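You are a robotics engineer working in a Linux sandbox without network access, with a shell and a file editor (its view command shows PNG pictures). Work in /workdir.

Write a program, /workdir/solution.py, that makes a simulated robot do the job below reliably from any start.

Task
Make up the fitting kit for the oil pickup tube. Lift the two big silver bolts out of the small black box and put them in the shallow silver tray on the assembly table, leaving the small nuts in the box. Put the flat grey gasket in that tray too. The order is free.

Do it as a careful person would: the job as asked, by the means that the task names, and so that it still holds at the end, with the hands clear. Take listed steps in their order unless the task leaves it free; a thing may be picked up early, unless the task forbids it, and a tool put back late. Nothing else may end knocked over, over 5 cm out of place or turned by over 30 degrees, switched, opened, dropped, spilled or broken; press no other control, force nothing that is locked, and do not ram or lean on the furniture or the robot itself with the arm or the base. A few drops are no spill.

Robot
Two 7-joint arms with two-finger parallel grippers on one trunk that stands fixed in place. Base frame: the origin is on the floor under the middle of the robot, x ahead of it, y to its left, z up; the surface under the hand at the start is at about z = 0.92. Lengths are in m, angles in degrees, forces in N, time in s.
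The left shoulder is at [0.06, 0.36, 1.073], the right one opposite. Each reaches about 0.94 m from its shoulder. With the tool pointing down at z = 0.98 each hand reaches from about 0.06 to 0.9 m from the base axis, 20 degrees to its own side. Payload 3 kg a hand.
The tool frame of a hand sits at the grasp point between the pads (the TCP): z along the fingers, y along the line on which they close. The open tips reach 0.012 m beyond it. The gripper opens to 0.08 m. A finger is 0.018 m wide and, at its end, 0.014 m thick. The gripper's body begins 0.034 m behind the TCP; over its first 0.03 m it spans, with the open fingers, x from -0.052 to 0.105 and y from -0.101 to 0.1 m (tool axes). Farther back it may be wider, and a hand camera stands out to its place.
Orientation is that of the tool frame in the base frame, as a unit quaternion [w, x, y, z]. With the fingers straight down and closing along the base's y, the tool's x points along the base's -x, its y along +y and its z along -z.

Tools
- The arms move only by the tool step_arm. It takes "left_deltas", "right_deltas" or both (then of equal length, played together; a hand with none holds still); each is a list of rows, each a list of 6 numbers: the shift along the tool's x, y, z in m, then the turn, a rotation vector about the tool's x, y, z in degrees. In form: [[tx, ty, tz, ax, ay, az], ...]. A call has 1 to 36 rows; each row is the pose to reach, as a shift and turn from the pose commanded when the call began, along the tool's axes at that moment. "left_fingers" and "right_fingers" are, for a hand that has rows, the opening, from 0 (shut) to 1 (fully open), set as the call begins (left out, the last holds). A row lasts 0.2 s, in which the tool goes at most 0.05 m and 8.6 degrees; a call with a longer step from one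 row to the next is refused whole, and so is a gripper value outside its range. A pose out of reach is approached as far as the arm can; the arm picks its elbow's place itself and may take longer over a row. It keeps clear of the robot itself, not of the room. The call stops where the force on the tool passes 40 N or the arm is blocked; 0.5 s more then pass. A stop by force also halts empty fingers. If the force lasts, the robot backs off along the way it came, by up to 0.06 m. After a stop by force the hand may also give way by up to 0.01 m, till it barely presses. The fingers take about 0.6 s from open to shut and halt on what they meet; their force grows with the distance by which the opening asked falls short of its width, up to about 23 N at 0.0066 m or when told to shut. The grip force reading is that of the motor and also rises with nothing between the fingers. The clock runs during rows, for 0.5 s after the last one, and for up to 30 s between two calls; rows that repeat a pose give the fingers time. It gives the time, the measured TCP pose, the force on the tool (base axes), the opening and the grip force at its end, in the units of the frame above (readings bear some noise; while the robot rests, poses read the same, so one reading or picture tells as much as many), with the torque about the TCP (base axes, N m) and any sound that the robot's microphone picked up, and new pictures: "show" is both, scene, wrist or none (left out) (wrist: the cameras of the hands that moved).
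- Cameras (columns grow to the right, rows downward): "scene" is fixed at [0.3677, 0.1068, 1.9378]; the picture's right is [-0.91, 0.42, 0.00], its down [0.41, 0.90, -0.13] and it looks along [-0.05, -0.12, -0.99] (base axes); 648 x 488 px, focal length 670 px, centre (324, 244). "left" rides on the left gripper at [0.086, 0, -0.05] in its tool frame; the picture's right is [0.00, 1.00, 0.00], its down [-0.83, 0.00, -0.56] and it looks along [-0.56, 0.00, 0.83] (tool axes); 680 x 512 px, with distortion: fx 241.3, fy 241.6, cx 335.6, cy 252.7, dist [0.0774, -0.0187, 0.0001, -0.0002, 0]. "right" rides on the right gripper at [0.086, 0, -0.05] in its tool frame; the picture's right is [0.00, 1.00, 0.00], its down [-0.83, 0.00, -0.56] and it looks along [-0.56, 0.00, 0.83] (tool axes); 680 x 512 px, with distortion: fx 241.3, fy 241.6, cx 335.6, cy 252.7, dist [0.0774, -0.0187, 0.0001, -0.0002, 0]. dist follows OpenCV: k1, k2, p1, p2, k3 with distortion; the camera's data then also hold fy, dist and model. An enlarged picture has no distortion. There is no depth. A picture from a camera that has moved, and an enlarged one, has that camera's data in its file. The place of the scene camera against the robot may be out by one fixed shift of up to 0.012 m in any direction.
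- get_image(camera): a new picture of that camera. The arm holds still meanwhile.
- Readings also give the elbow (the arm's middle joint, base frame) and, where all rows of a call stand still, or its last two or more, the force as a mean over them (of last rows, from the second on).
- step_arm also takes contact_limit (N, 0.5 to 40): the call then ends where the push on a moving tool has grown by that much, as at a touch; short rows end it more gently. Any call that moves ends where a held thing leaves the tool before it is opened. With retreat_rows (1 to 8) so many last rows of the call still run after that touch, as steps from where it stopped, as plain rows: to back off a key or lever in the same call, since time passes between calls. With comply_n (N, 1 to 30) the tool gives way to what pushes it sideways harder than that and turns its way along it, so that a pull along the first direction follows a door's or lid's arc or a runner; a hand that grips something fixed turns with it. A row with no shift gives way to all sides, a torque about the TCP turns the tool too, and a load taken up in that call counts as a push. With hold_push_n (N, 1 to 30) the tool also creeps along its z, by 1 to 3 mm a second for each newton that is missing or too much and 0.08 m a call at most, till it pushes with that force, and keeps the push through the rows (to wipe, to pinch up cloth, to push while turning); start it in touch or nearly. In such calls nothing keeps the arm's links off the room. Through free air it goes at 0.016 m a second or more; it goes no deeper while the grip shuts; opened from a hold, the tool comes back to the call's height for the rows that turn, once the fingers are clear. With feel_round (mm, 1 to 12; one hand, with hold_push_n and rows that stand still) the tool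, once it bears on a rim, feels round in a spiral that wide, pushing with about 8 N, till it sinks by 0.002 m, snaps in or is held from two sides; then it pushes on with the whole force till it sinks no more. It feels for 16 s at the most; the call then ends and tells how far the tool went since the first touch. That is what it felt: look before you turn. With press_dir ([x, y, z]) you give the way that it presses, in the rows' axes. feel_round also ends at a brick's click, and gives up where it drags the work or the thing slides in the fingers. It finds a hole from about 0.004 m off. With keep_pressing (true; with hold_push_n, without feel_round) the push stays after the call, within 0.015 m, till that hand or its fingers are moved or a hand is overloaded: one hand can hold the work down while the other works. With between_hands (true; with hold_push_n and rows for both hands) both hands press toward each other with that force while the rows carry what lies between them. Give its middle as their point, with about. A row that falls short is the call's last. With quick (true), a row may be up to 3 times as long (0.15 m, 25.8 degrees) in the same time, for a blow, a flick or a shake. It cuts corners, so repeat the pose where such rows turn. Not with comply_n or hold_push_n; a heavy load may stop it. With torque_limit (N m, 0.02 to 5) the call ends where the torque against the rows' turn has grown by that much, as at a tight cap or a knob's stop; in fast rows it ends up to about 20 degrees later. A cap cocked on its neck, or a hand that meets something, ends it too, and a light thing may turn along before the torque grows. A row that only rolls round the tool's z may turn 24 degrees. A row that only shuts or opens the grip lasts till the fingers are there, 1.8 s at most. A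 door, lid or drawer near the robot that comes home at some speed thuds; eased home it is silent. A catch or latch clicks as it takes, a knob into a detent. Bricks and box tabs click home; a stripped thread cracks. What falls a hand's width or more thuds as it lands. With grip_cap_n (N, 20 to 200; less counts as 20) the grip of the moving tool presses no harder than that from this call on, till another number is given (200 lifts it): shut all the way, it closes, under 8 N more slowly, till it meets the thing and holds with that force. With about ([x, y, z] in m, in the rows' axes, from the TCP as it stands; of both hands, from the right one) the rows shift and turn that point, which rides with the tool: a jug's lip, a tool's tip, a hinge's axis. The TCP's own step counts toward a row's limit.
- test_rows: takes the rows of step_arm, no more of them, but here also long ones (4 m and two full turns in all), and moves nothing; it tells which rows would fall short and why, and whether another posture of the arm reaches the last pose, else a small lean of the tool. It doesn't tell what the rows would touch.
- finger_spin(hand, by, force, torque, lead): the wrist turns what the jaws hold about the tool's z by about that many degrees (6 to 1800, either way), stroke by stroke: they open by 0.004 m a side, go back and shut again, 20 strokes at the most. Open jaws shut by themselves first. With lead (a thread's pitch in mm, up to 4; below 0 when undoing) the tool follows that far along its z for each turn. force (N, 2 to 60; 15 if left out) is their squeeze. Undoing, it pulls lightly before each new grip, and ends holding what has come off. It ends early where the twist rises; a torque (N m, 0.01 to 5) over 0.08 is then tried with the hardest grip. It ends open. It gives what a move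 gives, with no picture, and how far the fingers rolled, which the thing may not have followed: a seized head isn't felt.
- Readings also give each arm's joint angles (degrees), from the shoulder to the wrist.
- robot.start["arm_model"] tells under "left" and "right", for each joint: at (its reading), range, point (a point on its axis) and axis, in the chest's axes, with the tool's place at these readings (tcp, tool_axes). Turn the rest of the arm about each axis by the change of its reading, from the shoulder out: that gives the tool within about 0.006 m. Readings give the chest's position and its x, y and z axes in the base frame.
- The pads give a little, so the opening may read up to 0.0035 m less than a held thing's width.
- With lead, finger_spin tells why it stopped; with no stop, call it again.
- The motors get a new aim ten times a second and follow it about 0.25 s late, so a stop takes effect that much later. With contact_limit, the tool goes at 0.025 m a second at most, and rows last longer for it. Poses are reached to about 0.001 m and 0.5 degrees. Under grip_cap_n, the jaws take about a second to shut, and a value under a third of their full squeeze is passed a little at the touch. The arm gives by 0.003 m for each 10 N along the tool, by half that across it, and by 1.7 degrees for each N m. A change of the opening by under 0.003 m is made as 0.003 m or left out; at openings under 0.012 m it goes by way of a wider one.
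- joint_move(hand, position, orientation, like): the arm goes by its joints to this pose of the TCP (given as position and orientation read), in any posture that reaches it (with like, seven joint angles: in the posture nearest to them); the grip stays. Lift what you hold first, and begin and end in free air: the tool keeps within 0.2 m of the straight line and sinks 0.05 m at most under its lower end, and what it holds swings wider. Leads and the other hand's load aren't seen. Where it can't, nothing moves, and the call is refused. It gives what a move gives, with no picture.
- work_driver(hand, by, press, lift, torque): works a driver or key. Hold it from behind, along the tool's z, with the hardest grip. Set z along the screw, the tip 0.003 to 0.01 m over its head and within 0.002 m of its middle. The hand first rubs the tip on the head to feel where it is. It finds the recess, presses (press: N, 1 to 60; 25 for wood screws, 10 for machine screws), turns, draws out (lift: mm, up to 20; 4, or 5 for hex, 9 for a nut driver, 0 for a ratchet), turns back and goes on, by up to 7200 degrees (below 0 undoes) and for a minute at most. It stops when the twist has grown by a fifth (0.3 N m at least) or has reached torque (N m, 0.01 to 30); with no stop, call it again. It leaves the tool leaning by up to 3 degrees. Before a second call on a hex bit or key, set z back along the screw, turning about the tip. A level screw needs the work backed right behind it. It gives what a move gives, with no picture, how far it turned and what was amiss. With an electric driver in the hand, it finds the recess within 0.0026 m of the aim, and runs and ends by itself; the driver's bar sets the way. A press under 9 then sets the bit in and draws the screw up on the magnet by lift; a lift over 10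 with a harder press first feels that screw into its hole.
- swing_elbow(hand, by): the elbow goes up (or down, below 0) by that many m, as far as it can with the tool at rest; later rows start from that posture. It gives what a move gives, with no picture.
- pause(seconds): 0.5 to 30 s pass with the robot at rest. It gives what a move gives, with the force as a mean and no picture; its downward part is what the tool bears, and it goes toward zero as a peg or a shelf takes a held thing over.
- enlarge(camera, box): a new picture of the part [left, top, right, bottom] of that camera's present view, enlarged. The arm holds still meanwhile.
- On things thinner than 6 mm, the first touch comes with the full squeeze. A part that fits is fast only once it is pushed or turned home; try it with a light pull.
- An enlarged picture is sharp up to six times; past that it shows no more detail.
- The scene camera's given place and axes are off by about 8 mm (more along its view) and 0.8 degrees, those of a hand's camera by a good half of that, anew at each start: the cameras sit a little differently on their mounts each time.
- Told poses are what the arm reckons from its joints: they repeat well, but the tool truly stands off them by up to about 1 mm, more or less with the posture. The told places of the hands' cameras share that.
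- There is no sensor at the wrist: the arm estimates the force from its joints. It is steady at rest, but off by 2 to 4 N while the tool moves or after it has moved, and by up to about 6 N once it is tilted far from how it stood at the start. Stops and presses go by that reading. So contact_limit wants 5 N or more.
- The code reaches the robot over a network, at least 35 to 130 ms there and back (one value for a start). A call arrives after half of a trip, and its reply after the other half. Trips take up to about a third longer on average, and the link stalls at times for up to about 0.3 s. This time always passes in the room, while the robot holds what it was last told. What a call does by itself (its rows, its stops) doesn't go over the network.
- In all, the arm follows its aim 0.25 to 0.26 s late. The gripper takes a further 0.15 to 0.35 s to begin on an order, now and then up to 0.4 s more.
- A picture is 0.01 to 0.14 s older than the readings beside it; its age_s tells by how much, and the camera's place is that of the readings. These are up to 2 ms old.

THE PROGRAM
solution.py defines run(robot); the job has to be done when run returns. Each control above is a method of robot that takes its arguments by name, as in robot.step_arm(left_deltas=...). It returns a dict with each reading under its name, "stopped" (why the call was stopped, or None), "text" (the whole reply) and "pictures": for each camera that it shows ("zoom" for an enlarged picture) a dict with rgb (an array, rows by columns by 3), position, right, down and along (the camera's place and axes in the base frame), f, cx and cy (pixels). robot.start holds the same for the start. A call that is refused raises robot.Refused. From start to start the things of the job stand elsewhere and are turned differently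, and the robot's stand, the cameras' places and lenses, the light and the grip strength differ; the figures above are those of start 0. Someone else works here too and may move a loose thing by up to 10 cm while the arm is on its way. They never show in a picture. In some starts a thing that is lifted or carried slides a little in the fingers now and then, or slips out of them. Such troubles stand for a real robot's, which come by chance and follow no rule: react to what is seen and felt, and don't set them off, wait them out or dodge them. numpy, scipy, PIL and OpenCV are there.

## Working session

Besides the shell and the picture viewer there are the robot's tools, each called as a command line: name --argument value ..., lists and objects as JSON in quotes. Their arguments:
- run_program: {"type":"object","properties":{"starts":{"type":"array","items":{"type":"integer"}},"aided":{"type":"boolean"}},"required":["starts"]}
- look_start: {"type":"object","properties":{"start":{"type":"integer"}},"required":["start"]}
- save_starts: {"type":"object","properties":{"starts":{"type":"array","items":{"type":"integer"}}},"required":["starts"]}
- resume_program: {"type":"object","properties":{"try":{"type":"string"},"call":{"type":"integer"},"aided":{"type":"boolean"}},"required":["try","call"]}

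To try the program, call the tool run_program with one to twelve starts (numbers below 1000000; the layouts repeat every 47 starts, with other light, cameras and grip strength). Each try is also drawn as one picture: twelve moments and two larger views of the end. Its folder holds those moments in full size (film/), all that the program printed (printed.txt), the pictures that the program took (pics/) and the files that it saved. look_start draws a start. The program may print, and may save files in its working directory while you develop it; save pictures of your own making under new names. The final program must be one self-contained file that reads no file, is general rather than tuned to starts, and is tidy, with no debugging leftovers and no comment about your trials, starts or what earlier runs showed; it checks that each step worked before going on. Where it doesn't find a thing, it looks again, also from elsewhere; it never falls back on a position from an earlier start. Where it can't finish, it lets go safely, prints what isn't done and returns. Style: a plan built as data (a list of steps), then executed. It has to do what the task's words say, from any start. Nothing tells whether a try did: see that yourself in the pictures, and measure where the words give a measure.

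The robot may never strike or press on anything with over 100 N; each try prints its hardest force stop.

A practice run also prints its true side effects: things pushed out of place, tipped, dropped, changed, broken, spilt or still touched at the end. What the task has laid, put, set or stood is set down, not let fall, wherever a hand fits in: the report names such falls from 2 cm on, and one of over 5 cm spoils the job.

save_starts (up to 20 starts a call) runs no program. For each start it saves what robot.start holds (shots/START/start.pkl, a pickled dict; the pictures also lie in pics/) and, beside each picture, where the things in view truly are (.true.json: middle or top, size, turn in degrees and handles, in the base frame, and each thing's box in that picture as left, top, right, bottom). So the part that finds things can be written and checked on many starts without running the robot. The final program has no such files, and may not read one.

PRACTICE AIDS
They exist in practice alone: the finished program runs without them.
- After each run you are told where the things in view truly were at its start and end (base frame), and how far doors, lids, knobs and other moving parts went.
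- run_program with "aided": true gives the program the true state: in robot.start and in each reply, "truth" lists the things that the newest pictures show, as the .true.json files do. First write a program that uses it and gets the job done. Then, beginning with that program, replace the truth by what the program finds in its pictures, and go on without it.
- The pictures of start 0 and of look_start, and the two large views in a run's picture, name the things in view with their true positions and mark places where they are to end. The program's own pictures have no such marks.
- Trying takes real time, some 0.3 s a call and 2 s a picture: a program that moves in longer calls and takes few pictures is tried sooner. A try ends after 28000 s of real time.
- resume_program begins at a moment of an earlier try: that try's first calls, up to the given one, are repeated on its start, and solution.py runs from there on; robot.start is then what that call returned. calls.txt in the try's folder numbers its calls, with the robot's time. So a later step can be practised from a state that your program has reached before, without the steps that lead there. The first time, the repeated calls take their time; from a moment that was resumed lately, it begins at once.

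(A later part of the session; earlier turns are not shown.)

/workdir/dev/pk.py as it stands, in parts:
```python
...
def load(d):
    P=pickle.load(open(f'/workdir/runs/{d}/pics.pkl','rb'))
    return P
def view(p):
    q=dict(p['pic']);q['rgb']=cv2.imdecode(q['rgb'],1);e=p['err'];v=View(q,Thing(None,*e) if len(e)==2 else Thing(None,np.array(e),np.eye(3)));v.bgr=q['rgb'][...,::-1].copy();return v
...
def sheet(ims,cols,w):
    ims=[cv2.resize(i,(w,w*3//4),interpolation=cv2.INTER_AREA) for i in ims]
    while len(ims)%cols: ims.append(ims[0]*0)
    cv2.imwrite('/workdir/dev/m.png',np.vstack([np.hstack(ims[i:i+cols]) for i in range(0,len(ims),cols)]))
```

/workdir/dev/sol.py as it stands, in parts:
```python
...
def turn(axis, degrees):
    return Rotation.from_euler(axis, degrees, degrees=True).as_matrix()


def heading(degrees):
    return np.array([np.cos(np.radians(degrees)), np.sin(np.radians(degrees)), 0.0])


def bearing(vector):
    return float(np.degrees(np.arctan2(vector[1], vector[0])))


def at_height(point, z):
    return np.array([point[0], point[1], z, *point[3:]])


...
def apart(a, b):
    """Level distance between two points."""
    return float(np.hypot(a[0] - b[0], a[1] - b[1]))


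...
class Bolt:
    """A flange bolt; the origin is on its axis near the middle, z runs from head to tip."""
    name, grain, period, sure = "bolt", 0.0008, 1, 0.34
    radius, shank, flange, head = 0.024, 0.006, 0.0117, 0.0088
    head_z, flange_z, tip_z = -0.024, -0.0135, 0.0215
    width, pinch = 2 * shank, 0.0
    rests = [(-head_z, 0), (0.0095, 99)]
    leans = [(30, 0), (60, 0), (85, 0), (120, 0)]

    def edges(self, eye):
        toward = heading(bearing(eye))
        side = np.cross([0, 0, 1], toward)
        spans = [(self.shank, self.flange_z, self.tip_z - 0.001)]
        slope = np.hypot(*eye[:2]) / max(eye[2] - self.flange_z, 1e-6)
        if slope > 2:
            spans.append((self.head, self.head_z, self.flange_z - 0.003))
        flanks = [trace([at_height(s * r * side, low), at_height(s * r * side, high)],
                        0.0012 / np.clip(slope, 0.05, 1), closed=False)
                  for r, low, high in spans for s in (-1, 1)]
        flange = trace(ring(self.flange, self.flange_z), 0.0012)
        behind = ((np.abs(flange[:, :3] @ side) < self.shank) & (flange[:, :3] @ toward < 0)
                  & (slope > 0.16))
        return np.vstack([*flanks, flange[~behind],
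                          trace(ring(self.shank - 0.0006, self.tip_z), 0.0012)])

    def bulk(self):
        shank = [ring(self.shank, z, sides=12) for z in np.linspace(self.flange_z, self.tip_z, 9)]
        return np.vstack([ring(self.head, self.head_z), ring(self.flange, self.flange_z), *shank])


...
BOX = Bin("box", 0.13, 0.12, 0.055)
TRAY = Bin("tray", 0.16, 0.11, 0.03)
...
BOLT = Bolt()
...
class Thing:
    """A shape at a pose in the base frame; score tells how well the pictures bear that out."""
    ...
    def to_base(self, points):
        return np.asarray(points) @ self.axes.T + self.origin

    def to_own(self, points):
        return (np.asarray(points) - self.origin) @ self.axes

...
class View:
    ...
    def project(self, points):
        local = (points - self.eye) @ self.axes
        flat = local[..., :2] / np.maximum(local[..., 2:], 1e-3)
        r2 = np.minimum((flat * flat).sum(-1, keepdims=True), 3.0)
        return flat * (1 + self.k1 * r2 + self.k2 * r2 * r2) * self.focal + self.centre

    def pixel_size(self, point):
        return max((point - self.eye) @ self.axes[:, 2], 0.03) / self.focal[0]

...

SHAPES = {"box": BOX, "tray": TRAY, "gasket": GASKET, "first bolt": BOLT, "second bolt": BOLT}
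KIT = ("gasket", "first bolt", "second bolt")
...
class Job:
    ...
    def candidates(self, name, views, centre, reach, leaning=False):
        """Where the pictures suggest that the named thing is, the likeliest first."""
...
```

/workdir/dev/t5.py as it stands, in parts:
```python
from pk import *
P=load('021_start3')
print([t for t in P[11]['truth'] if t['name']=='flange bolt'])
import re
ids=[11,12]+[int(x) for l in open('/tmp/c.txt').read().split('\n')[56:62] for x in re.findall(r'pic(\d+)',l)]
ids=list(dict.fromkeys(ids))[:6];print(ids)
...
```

View /workdir/dev/m.png

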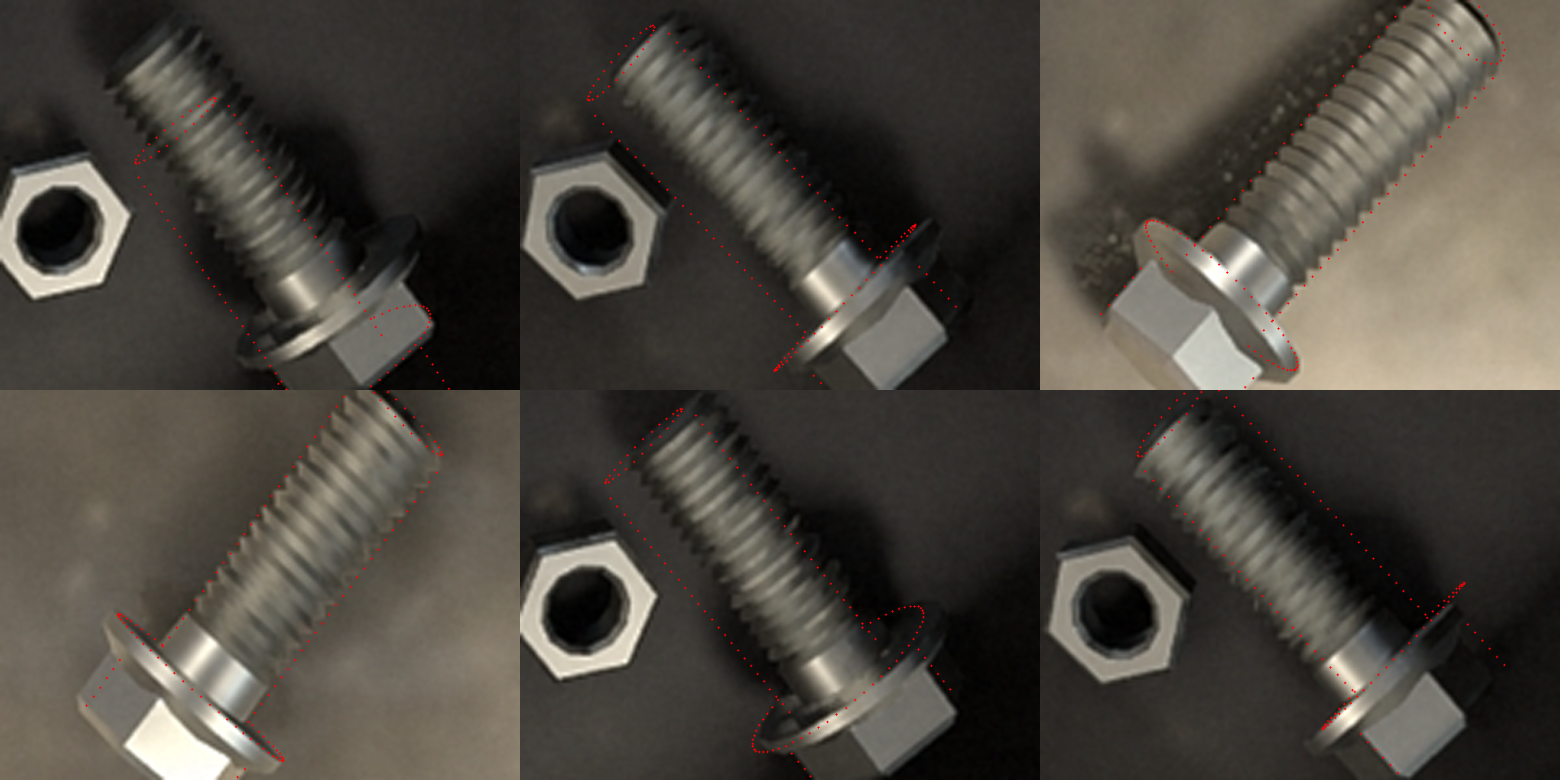

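```bash
cd /workdir/dev; cat > t6.py <<'EOF'
from pk import *
import sol,re,sys
from multiprocessing import Pool
P=load('021_start3')
cases=[]
for l in open('/tmp/c.txt'):
    m=re.search(r'\[(pic[^\]]*)\] \[([^\]]*)\] (0\.080) =',l)
    if m:
        c=(tuple(int(x) for x in re.findall(r'\d+',m[1])),tuple(float(x) for x in m[2].split()))
        if c not in cases: cases.append(c)
old=Bolt.edges
def mk(n,angs):
    def edges(self,eye):
        e=old(self,eye)
        d=np.linalg.norm(eye)
        if n and d<0.3 and np.hypot(*eye[:2])>0.75*d:
            a=np.radians(bearing(eye)+np.array(angs))
            t=[[.0055*np.cos(b),.0055*np.sin(b),z,-np.sin(b),np.cos(b),0] for b in a for z in np.linspace(-.007,.019,n)]
            e=np.vstack([e,t])
        return e
    return edges
class J(Job):
    def __init__(s): s.known={'box':Thing(BOX,np.array([.39,0,.92]),turn('z',90)),'tray':Thing(TRAY,np.array([.538,.204,.92]),turn('z',-34))}
def one(a):
    (ids,c),cfg=a;Bolt.edges=mk(*cfg)
    V=[view(P[i]) for i in ids];T=[t for t in P[ids[0]]['truth'] if t['name']=='flange bolt' and sorted(t['size'])[1]>.02]
    F=J().candidates('first bolt',V,np.array(c),.08,leaning=len(sys.argv)>1);o=[];false=0
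    for f in F:
        t=[t for t in T if apart(t['centre'],f.origin)<.014]
        if t: o.append((t[0]['tilt'],f.score,apart(t[0]['centre'],f.origin)*1000))
        elif not any(apart(t['centre'],f.origin)<.035 for t in T): false=max(false,f.score)
    return o,false
for cfg in [(0,[]),(24,[-30,0,30]),(24,[-50,-25,0,25,50]),(24,[-55,-35,35,55])]:
    with Pool(4) as p: R=p.map(one,[(c,cfg) for c in cases])
    L=np.array([x for o,_ in R for x in o]);ly=L[L[:,0]>50];up=L[L[:,0]<50]
    print(cfg,'\n lying',np.sort(ly[:,1]).round(2),'err',np.percentile(ly[:,2],[50,90,100]).round(1),'\n up',np.sort(up[:,1]).round(2),'\n false',np.sort([f for _,f in R])[::-1][:10].round(2))
EOF
nproc; time OMP_NUM_THREADS=1 python3 t6.py
```

```text
2
(0, []) 
 lying [0.24 0.24 0.25 0.25 0.26 0.26 0.27 0.27 0.27 0.27 0.27 0.28 0.28 0.28
 0.32 0.33 0.33 0.33 0.36] err [2.4 3.2 8.4] 
 up [0.3  0.48 0.5  0.5  0.51 0.51 0.51 0.52 0.52 0.52 0.52] 
 false [0.29 0.29 0.29 0.29 0.29 0.27 0.27 0.27 0.26 0.26]
(24, [-30, 0, 30]) 
 lying [0.1  0.11 0.11 0.11 0.12 0.12 0.12 0.12 0.13 0.14 0.14 0.15 0.15 0.22
 0.24 0.24 0.24 0.25] err [2.  3.5 4.2] 
 up [0.3  0.48 0.5  0.5  0.51 0.51 0.51 0.52 0.52 0.52 0.52] 
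 false [0.21 0.2  0.2  0.19 0.19 0.19 0.19 0.19 0.19 0.18]
(24, [-50, -25, 0, 25, 50]) 
 lying [0.04 0.05 0.05 0.05 0.06 0.07 0.07 0.07 0.08 0.08 0.08 0.09 0.15 0.17
 0.18 0.18 0.19 0.19] err [2.7 3.7 4.2] 
 up [0.3  0.48 0.5  0.5  0.51 0.51 0.51 0.52 0.52 0.52 0.52] 
 false [0.21 0.2  0.2  0.19 0.19 0.19 0.19 0.19 0.19 0.18]
(24, [-55, -35, 35, 55]) 
 lying [0.08 0.09 0.1  0.1  0.11 0.11 0.11 0.11 0.11 0.12 0.13 0.14 0.14 0.16
 0.17 0.17 0.18 0.18] err [2.4 4.3 4.8] 
 up [0.3  0.48 0.5  0.5  0.51 0.51 0.51 0.52 0.52 0.52 0.52] 
 false [0.21 0.2  0.2  0.19 0.19 0.19 0.19 0.19 0.19 0.18]
real	3m30.393s
user	6m38.211s
sys	0m10.216s
```

```bash
cd /workdir/dev; cat > t6.py <<'EOF'
from pk import *
import sol,re,sys,pickle
from multiprocessing import Pool
P=load('021_start3')
cases=[]
for l in open('/tmp/c.txt'):
    m=re.search(r'\[(pic[^\]]*)\] \[([^\]]*)\] (0\.080) =',l)
    if m:
        c=(tuple(int(x) for x in re.findall(r'\d+',m[1])),tuple(float(x) for x in m[2].split()))
        if c not in cases: cases.append(c)
def ridges(view,bolt):
    front=BOLT.shank*heading(bearing(bolt.to_own(view.eye)))
    pixels=view.project(bolt.to_base(np.linspace(at_height(front,-.006),at_height(front,.018),97)))
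    shade=ndimage.map_coordinates(view.image[...,1],pixels.T[::-1],order=1)
    power=np.abs(fft.rfft(np.diff(shade)*np.hanning(96)))**2
    return power[12:17].sum()/(power[:24].sum()+0.02),np.argmax(power),power.max()
class J(Job):
    def __init__(s): s.known={'box':Thing(BOX,np.array([.39,0,.92]),turn('z',90)),'tray':Thing(TRAY,np.array([.538,.204,.92]),turn('z',-34))}
def one(a):
    ids,c=a
    V=[view(P[i]) for i in ids];T=[t for t in P[ids[0]]['truth'] if t['name']=='flange bolt' and sorted(t['size'])[1]>.02]
    F=J().candidates('first bolt',V,np.array(c),.08,leaning=ids[0]%3==0);o=[]
    for f in F:
        if f.tilt<45: continue
        t=[t for t in T if apart(t['centre'],f.origin)<.014]
        kind='true' if t else 'false' if not any(apart(t['centre'],f.origin)<.035 for t in T) else 'near'
        o.append((kind,ids,round(f.score,2),np.round([ridges(v,f) for v in V],2).tolist(),round(V[0].pixel_size(f.origin)*1000,2)))
    return o
with Pool(2) as p: R=sum(p.map(one,cases),[])
for r in R:
    if r[0]=='true': print(*r)
for k in ('false','near'):
  for r in sorted([r for r in R if r[0]==k],key=lambda r:-r[2]-.4*np.mean([x[0] for x in r[3]]))[:7]: print(*r)
EOF
time OMP_NUM_THREADS=1 python3 t6.py
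```

```text
true (11, 12) 0.27 [[0.54, 13.0, 0.74], [0.73, 12.0, 1.12]] 0.38
true (13, 14) 0.25 [[0.46, 13.0, 1.04], [0.45, 9.0, 0.45]] 0.37
true (18, 19) 0.27 [[0.64, 12.0, 1.0], [0.45, 11.0, 0.47]] 0.38
true (20, 21) 0.25 [[0.62, 12.0, 1.08], [0.58, 12.0, 0.94]] 0.37
true (25, 26) 0.28 [[0.56, 13.0, 0.49], [0.22, 9.0, 0.47]] 0.37
true (30, 31) 0.27 [[0.79, 13.0, 1.26], [0.59, 12.0, 0.46]] 0.38
true (80, 81) 0.27 [[0.68, 12.0, 1.11], [0.66, 12.0, 1.17]] 0.38
true (86, 87) 0.27 [[0.85, 13.0, 2.3], [0.83, 12.0, 3.29]] 0.36
true (88, 89) 0.28 [[0.75, 12.0, 1.86], [0.72, 13.0, 1.06]] 0.37
true (93, 94) 0.36 [[0.88, 12.0, 3.29], [0.61, 13.0, 2.06]] 0.39
true (97, 98) 0.33 [[0.8, 13.0, 1.33], [0.83, 12.0, 6.9]] 0.38
true (99, 100) 0.24 [[0.62, 13.0, 1.61], [0.33, 24.0, 1.08]] 0.36
true (101, 102) 0.32 [[0.7, 12.0, 0.53], [0.79, 12.0, 5.16]] 0.38
true (104, 105) 0.33 [[0.82, 12.0, 1.21], [0.8, 12.0, 6.74]] 0.38
true (106, 107) 0.33 [[0.78, 12.0, 1.33], [0.9, 12.0, 6.16]] 0.39
true (109, 110) 0.24 [[0.76, 13.0, 5.86], [0.59, 25.0, 1.72]] 0.37
true (111, 112) 0.28 [[0.73, 12.0, 1.58], [0.64, 13.0, 1.09]] 0.38
true (114, 115) 0.26 [[0.83, 13.0, 2.07], [0.74, 13.0, 1.37]] 0.38
true (129, 130) 0.26 [[0.34, 16.0, 0.13], [0.3, 14.0, 0.03]] 0.45
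false (75, 76) 0.37 [[0.22, 16.0, 0.01], [0.04, 9.0, 0.01]] 0.34
false (60, 61) 0.35 [[0.25, 11.0, 0.02], [0.1, 10.0, 0.01]] 0.3
false (148, 149) 0.29 [[0.3, 14.0, 0.02], [0.29, 14.0, 0.01]] 0.33
false (136, 137) 0.29 [[0.3, 12.0, 0.01], [0.25, 3.0, 0.01]] 0.29
false (144, 145) 0.36 [[0.14, 19.0, 0.01], [0.03, 11.0, 0.0]] 0.32
false (43, 44) 0.24 [[0.15, 24.0, 0.02], [0.57, 14.0, 0.03]] 0.39
false (134, 135) 0.26 [[0.23, 0.0, 0.01], [0.39, 15.0, 0.02]] 0.34
near (18, 19) 0.21 [[0.45, 12.0, 0.27], [0.39, 13.0, 0.15]] 0.38
near (33, 34) 0.13 [[0.5, 12.0, 1.71], [0.54, 15.0, 2.47]] 0.45
near (11, 12) 0.17 [[0.24, 21.0, 0.15], [0.59, 13.0, 0.18]] 0.4
near (30, 31) 0.2 [[0.3, 16.0, 0.1], [0.35, 22.0, 0.13]] 0.38
near (18, 19) 0.17 [[0.67, 12.0, 0.11], [0.08, 9.0, 0.05]] 0.38
near (13, 14) 0.17 [[0.24, 30.0, 0.08], [0.49, 30.0, 0.07]] 0.4
near (80, 81) 0.17 [[0.27, 26.0, 0.19], [0.42, 15.0, 0.19]] 0.4
real	1m58.958s
user	3m45.221s
sys	0m2.753s
```

```bash
cd /workdir; sed 's/  */ /g' runs/021_start3/log.txt | awk '/EXP do second bolt \[.abs/{c=8} /bolt_stance right = r \[0.4899/{c=20} c&&c--' | cut -c1-200; grep -B4 "falls short" runs/021_start3/log.txt | sed 's/  */ /g' | cut -c1-170 | head -8
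```

```text
EXP do second bolt ['abs', 0.13, 0.05, 0, 0.96]
201 499.9 r 9 [0.5213, 0.0502, 1.0303] j7 36.9 F [-1.1, -0.1, 0.2] w 0.0115 18.3 
202 501.7 r 6 [0.5221, 0.0502, 1.0297] j7 103.1 F [-0.3, -1.8, -0.1] w 0.0115 18.2 
203 503.4 r 4 c [0.5216, 0.0495, 1.0128] j7 104.6 F [-0.4, -1.8, 0.7] w 0.0115 18.0 row 2 (right hand): the force on the tool changed by as muc
204 505.6 r 6 [0.5215, 0.0496, 1.013] j7 104.8 F [0.4, -1.1, 1.6] w 0.0295 0.2 
205 506.9 r 4 [0.5211, 0.0501, 1.0819] j7 95.4 F [0.5, -0.2, -1.0] w 0.0295 0.1 
206 508.8 r 6 [0.5213, 0.0504, 1.0818] j7 36.3 F [-1.1, 0.9, 0.6] w 0.0295 0.0 
207 PIC 83 right B[0.371,0.013,0.934]/12/99 B[0.491,0.049,0.93]/-81/99 G[0.586,-0.103,0.921]/-10/0 T[0.538,0.204,0.935]/-34/0 X[0.389,0.0,0.947]/-90/0
 > bolt_stance right = r [0.4899,0.0500,0.9420]/0 open 0.026 merit 0.0062 (0.0s)
230 573.0 r 7 [0.4894, 0.0505, 1.0304] j7 38.0 F [-0.5, 1.7, 1.3] w 0.0295 0.2 
231 574.7 r 6 [0.4893, 0.0506, 1.0302] j7 38.0 F [-0.7, 1.4, 1.4] w 0.0256 0.1 
232 575.9 r 3 [0.4903, 0.0497, 0.9958] j7 35.7 F [-0.4, 0.7, 1.4] w 0.0256 0.1 
233 PIC 95 right B[0.371,0.013,0.934]/12/99 B[0.491,0.049,0.93]/-81/99 G[0.586,-0.103,0.921]/-10/0 T[0.538,0.204,0.935]/-34/0 X[0.389,0.0,0.947]/-90/0
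 > confirm second bolt pic95 = True [0.4901,0.0494,0.9295]/180/99:0.48 (0.2s)
234 579.4 r 12 c [0.4901, 0.0496, 0.9414] j7 33.1 F [-1.0, 1.1, 1.4] w 0.0256 0.0 
235 581.9 r 6 [0.4902, 0.0497, 0.9424] j7 33.1 F [-0.8, 1.3, 4.0] w 0.0106 16.7 
EXP do second bolt ['ok']
 > leaving_stance right = r [0.5376,0.2050,0.9463]/-4 open 0.019 merit 0.0130 (0.2s)
236 584.5 r 9 [0.538, 0.2044, 0.9792] j7 43.1 F [-1.0, -0.6, 0.2] w 0.0103 16.0 
237 PIC 96 right B[0.371,0.013,0.934]/12/99 B[0.539,0.204,0.965]/-88/99 G[0.586,-0.103,0.921]/-10/0 T[0.538,0.204,0.935]/-34/0 X[0.389,0.0,0.947]/-90/0
 > confirm tray pic96 = True [0.538,0.204,0.92]/146/0:0.47 (0.3s)
 > leaving_stance right = r [0.5381,0.2040,0.9463]/-4 open 0.018 merit 0.0130 (0.2s)
238 586.3 r 3 [0.5379, 0.2045, 0.98] j7 43.6 F [-0.9, -0.7, -0.3] w 0.0103 16.2 
239 589.2 r 14 c [0.5381, 0.2035, 0.9472] j7 42.5 F [-0.8, 0.2, 1.8] w 0.0103 15.9 row 12 (right hand): the force on the tool changed by as mu
240 591.2 r 6 [0.5381, 0.2035, 0.9472] j7 42.5 F [-0.8, 0.1, 1.5] w 0.0184 0.0 
241 593.1 r 6 [0.5383, 0.2038, 1.0298] j7 44.3 F [-0.6, 1.0, 0.5] w 0.0184 0.0 
242 595.3 r 8 [0.582, 0.1924, 1.0646] j7 -8.0 F [-1.0, 0.8, 0.8] w 0.0184 0.0 
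243 PIC 97 right B[0.371,0.013,0.934]/12/99 B[0.539,0.203,0.933]/-88/99 G[0.586,-0.103,0.921]/-10/0 T[0.538,0.204,0.935]/-34/0 X[0.389,0.0,0.947]/-90/0
 > bolt_stance right = None (0.0s)
PRINT put the second bolt in the tray: there is no way for a hand to draw the bolt clear
350 1008.2 r 13 [0.6441, 0.0135, 1.0804] j7 30.3 F [-0.6, 1.2, -0.3] w 0.0184 0.1 
351 1009.0 r 6 [0.6419, 0.0162, 1.0808] j7 30.6 F [0.1, -0.2, 0.1] w 0.0184 0.1 
PRINT put the second bolt in the tray: the right hand falls short of [ 0.526 0.192 1.09 49.792]
352 1009.9 r 6 [0.6419, 0.0163, 1.0809] j7 30.3 F [-0.3, -0.9, 1.4] w 0.0184 0.2 
353 1010.6 r 6 [0.6406, 0.0176, 1.0809] j7 30.4 F [0.5, -0.4, 1.3] w 0.0184 0.1 
PRINT put the second bolt in the tray: the right hand falls short of [ 0.526 0.192 1.09 49.792]
```

```bash
cd /workdir; sed 's/  */ /g' runs/021_start3/log.txt | grep -E "^3(3[0-9]|4[0-9]|5[0-9]) [0-9]" | cut -c1-150; ls runs/021_start3/film; python3 - <<'EOF'
import pickle
s=pickle.load(open('/workdir/shots/3/start.pkl','rb'));m=s['arm_model']['right'];print(m['range'],m['at'])
EOF
```

```text
330 936.9 r 13 [0.8149, -0.2924, 1.0625] j7 -12.9 F [-0.2, 0.3, 0.1] w 0.0184 0.1 
332 938.7 r 2 [0.8111, -0.2356, 1.063] j7 -8.1 F [-1.1, 0.5, 0.8] w 0.0184 0.2 
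334 957.0 r 13 [0.5264, 0.1904, 1.0913] j7 -13.7 F [0.7, -0.1, 0.7] w 0.0184 0.1 
336 960.4 r 7 [0.3838, -0.0041, 1.0912] j7 14.5 F [0.0, -0.2, 1.5] w 0.0184 0.1 
338 964.5 r 14 [0.8163, -0.2925, 1.0619] j7 -12.7 F [-0.5, 1.5, 0.2] w 0.0184 0.1 
340 965.6 r 2 [0.8119, -0.2338, 1.0648] j7 -8.8 F [-0.1, 1.0, 0.6] w 0.0184 0.0 
342 983.3 r 13 [0.5276, 0.1932, 1.0932] j7 -12.9 F [1.0, -0.4, 1.0] w 0.0184 0.1 
344 986.0 r 7 [0.3834, -0.0061, 1.0909] j7 15.5 F [0.5, 0.7, 0.7] w 0.0184 0.1 
346 990.0 r 14 [0.8162, -0.2927, 1.0633] j7 13.1 F [-1.4, 0.4, 0.1] w 0.0184 0.0 
348 991.0 r 2 [0.8117, -0.2355, 1.0636] j7 19.8 F [-1.2, -1.1, 0.8] w 0.0184 0.0 
350 1008.2 r 13 [0.6441, 0.0135, 1.0804] j7 30.3 F [-0.6, 1.2, -0.3] w 0.0184 0.1 
351 1009.0 r 6 [0.6419, 0.0162, 1.0808] j7 30.6 F [0.1, -0.2, 0.1] w 0.0184 0.1 
352 1009.9 r 6 [0.6419, 0.0163, 1.0809] j7 30.3 F [-0.3, -0.9, 1.4] w 0.0184 0.2 
353 1010.6 r 6 [0.6406, 0.0176, 1.0809] j7 30.4 F [0.5, -0.4, 1.3] w 0.0184 0.1 
354 1014.2 r 15 [0.3814, -0.5005, 1.2208] j7 34.5 F [1.2, 2.5, 0.4] w 0.0184 0.0 
00_0s.png
01_22s.png
02_67s.png
03_126s.png
04_160s.png
05_219s.png
06_325s.png
07_416s.png
08_530s.png
09_673s.png
10_910s.png
11_1014s.png
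[[-164.0, 164.0], [-99.0, 99.0], [-164.0, 164.0], [6.0, 174.0], [-164.0, 164.0], [-33.0, 179.0], [-209.0, 119.0]] [16.98, -4.14, 5.19, 99.82, 0.24, 84.21, 21.99]
```

```bash
cd /workdir/dev; python3 - <<'EOF'
from pk import *
d='/workdir/runs/021_start3/film/'
sheet([cv2.imread(d+n) for n in ('01_22s.png','10_910s.png','11_1014s.png')],3,520)
EOF
sed 's/  */ /g' ../runs/021_start3/log.txt | grep -E "^[0-9]+ [0-9.]+ l " | cut -c1-100
```

```text
4 10.8 l 7 [0.3793, 0.5001, 1.2201] j7 -14.6 F [0.9, -1.6, -1.2] w 0.08 0.0 
311 861.7 l 16 [0.7307, -0.0023, 1.0609] j7 5.3 F [0.2, 0.4, -1.2] w 0.08 0.0 
313 862.9 l 2 [0.7531, 0.0447, 1.0646] j7 1.3 F [0.1, -0.9, -0.9] w 0.08 0.1 
315 883.1 l 16 [0.3815, 0.5018, 1.2203] j7 -16.5 F [0.7, -0.5, -1.7] w 0.08 0.0 
```

View /workdir/dev/m.png

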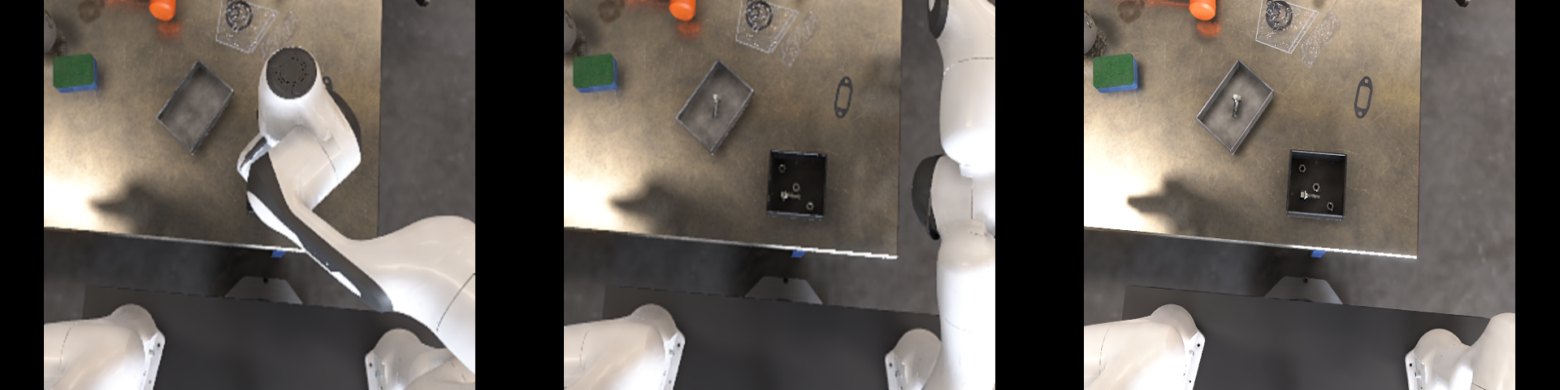

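```bash
cd /workdir; sed 's/  */ /g' runs/021_start0/log.txt | sed -n '/EXP truth/,$p' | grep -E "candidates gasket|freeing|confirm gasket| c \[|PRINT|PIC" | sed -E 's/B\[[^ ]* //g; s/ [TX]\[[^ ]*//g' | awk '/PIC/{if($NF!=p){print};p=$NF;next}1' | cut -c1-165
```

```text
PRINT put the gasket in the tray: DEV mishap
41 PIC 13 right G[0.416,0.201,0.941]/132/21
 > candidates gasket [pic15 pic16] [0.4405 0.1795 0.92 ] 0.080 = [[0.4192,0.2065,0.924]/124/0:0.28 [0.4884,0.252,0.92]/138/0:0.25] (0.4s)
 > candidates gasket [pic15 pic16] [0.4405 0.1795 0.92 ] 0.080 = [[0.4867,0.2299,0.9203]/132/58:0.62 [0.4167,0.2019,0.9399]/-48/21:0.57 [0.4696,0.2072,0.9381]/-27/25
PRINT put the gasket in the tray: there is no way for a hand to draw the gasket clear
 > candidates gasket [pic19 pic20] [0.4345 0.182 0.92 ] 0.080 = [[0.4191,0.2072,0.924]/125/0:0.30 [0.4915,0.2541,0.92]/135/0:0.26] (0.4s)
 > candidates gasket [pic19 pic20] [0.4345 0.182 0.92 ] 0.080 = [[0.4786,0.2282,0.9317]/123/58:0.62 [0.4163,0.202,0.9409]/-48/20:0.59 [0.4915,0.2541,0.92]/135/0:0.26
 > freeing_stance right = r [0.4917,0.2100,0.9525]/33 (3, '[0.4842,0.1970,0.9525]/33') open 0.000 merit -0.9192 (0.2s)
 > confirm gasket pic21 = True [0.4765,0.2261,0.9317]/122/58:0.63 (0.3s)
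60 142.0 r 16 c [0.4893, 0.2086, 0.9455] j7 31.8 F [-0.5, -0.3, 0.9] w 0.0 12.0 
 > candidates gasket [pic24 pic25] [0.436 0.18 0.92 ] 0.080 = [[0.4189,0.207,0.924]/125/0:0.30 [0.491,0.2504,0.92]/138/0:0.25 [0.5179,0.2252,0.92]/133/0:0.20] (0.4s)
 > candidates gasket [pic24 pic25] [0.436 0.18 0.92 ] 0.080 = [[0.4164,0.2017,0.9405]/-47/21:0.59 [0.4966,0.2552,0.9255]/133/53:0.45 [0.4885,0.2262,0.9353]/152/45:0.
 > freeing_stance right = r [0.4395,0.1766,0.9411]/-47 (3, '[0.4654,0.1616,0.9411]/-47') open 0.000 merit -0.8572 (0.3s)
 > confirm gasket pic26 = True [0.416,0.2006,0.9405]/-48/21:0.65 (0.3s)
76 182.8 r 18 c [0.4387, 0.1749, 0.9454] j7 109.8 F [-0.3, -1.5, 0.4] w 0.0 11.2 row 15 (right hand): the force on the tool changed by as mu
82 PIC 27 right G[0.424,0.197,0.94]/133/19
 > candidates gasket [pic29 pic30] [0.438 0.182 0.92 ] 0.080 = [[0.4265,0.203,0.924]/126/0:0.32 [0.4888,0.2524,0.92]/138/0:0.26 [0.4713,0.217,0.924]/142/0:0.25] (0.4
 > candidates gasket [pic29 pic30] [0.438 0.182 0.92 ] 0.080 = [[0.4236,0.1981,0.9395]/-47/19:0.59 [0.4786,0.237,0.935]/122/46:0.41 [0.4446,0.2223,0.9436]/116/36:0.2
 > freeing_stance right = r [0.4473,0.1729,0.9415]/-47 (3, '[0.4773,0.1729,0.9415]/-47') open 0.000 merit -0.8628 (0.3s)
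 > confirm gasket pic31 = True [0.4233,0.1971,0.9395]/-47/19:0.69 (0.3s)
93 225.3 r 18 c [0.4474, 0.1706, 0.944] j7 107.9 F [1.5, -0.1, 1.7] w 0.0 11.5 row 14 (right hand): the force on the tool changed by as mu
98 PIC 32 right G[0.441,0.201,0.938]/134/17
 > candidates gasket [pic34 pic35] [0.4385 0.184 0.92 ] 0.080 = [[0.4354,0.1959,0.924]/148/0:0.33 [0.4732,0.2211,0.924]/128/0:0.30 [0.4935,0.2533,0.92]/138/0:0.26] (
 > candidates gasket [pic34 pic35] [0.4385 0.184 0.92 ] 0.080 = [[0.491,0.233,0.9189]/140/58:0.62 [0.4413,0.2019,0.937]/-46/16:0.56 [0.4637,0.2232,0.936]/111/30:0.31
PRINT put the gasket in the tray: there is no way for a hand to draw the gasket clear
 > candidates gasket [pic38 pic39] [0.4425 0.183 0.92 ] 0.080 = [[0.4352,0.1956,0.924]/149/0:0.33 [0.4772,0.2159,0.924]/127/0:0.32 [0.4929,0.2544,0.92]/136/0:0.27] (
 > candidates gasket [pic38 pic39] [0.4425 0.183 0.92 ] 0.080 = [[0.4919,0.2341,0.9168]/132/58:0.63 [0.4411,0.2016,0.9385]/-45/17:0.56 [0.4674,0.2191,0.9399]/117/22:
PRINT put the gasket in the tray: there is no way for a hand to draw the gasket clear
 > candidates gasket [pic42 pic43] [0.44 0.1855 0.92 ] 0.080 = [[0.4348,0.196,0.924]/149/0:0.33 [0.4774,0.2156,0.924]/129/0:0.29 [0.46,0.238,0.924]/127/0:0.27 [0.494
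 > candidates gasket [pic42 pic43] [0.44 0.1855 0.92 ] 0.080 = [[0.4904,0.2328,0.9199]/132/58:0.63 [0.441,0.202,0.9379]/-46/17:0.58 [0.46,0.238,0.924]/127/0:0.27] (1
PRINT put the gasket in the tray: there is no way for a hand to draw the gasket clear
 > candidates gasket [pic46 pic47] [0.44 0.1855 0.92 ] 0.080 = [[0.4351,0.1953,0.924]/149/0:0.33 [0.4704,0.2251,0.924]/126/0:0.29 [0.4932,0.2534,0.92]/138/0:0.26] (0
 > candidates gasket [pic46 pic47] [0.44 0.1855 0.92 ] 0.080 = [[0.441,0.2016,0.9381]/-46/16:0.56 [0.4841,0.2272,0.9331]/-34/57:0.56] (18.5s)
 > freeing_stance right = r [0.4653,0.1765,0.9416]/-46 (3, '[0.4653,0.1615,0.9416]/-46') open 0.000 merit -0.8621 (0.2s)
 > confirm gasket pic48 = True [0.441,0.2006,0.9381]/-46/16:0.66 (0.3s)
133 343.1 r 18 c [0.4651, 0.1758, 0.9439] j7 105.6 F [-1.3, -2.6, 0.2] w 0.0 11.5 row 17 (right hand): the force on the tool changed by as mu
138 PIC 49 right G[0.442,0.192,0.925]/135/0
 > candidates gasket [pic51 pic52] [0.441 0.1815 0.92 ] 0.080 = [[0.4424,0.1931,0.924]/135/0:0.80 [0.4767,0.2155,0.924]/141/0:0.26 [0.4921,0.2512,0.92]/136/0:0.25] (
```

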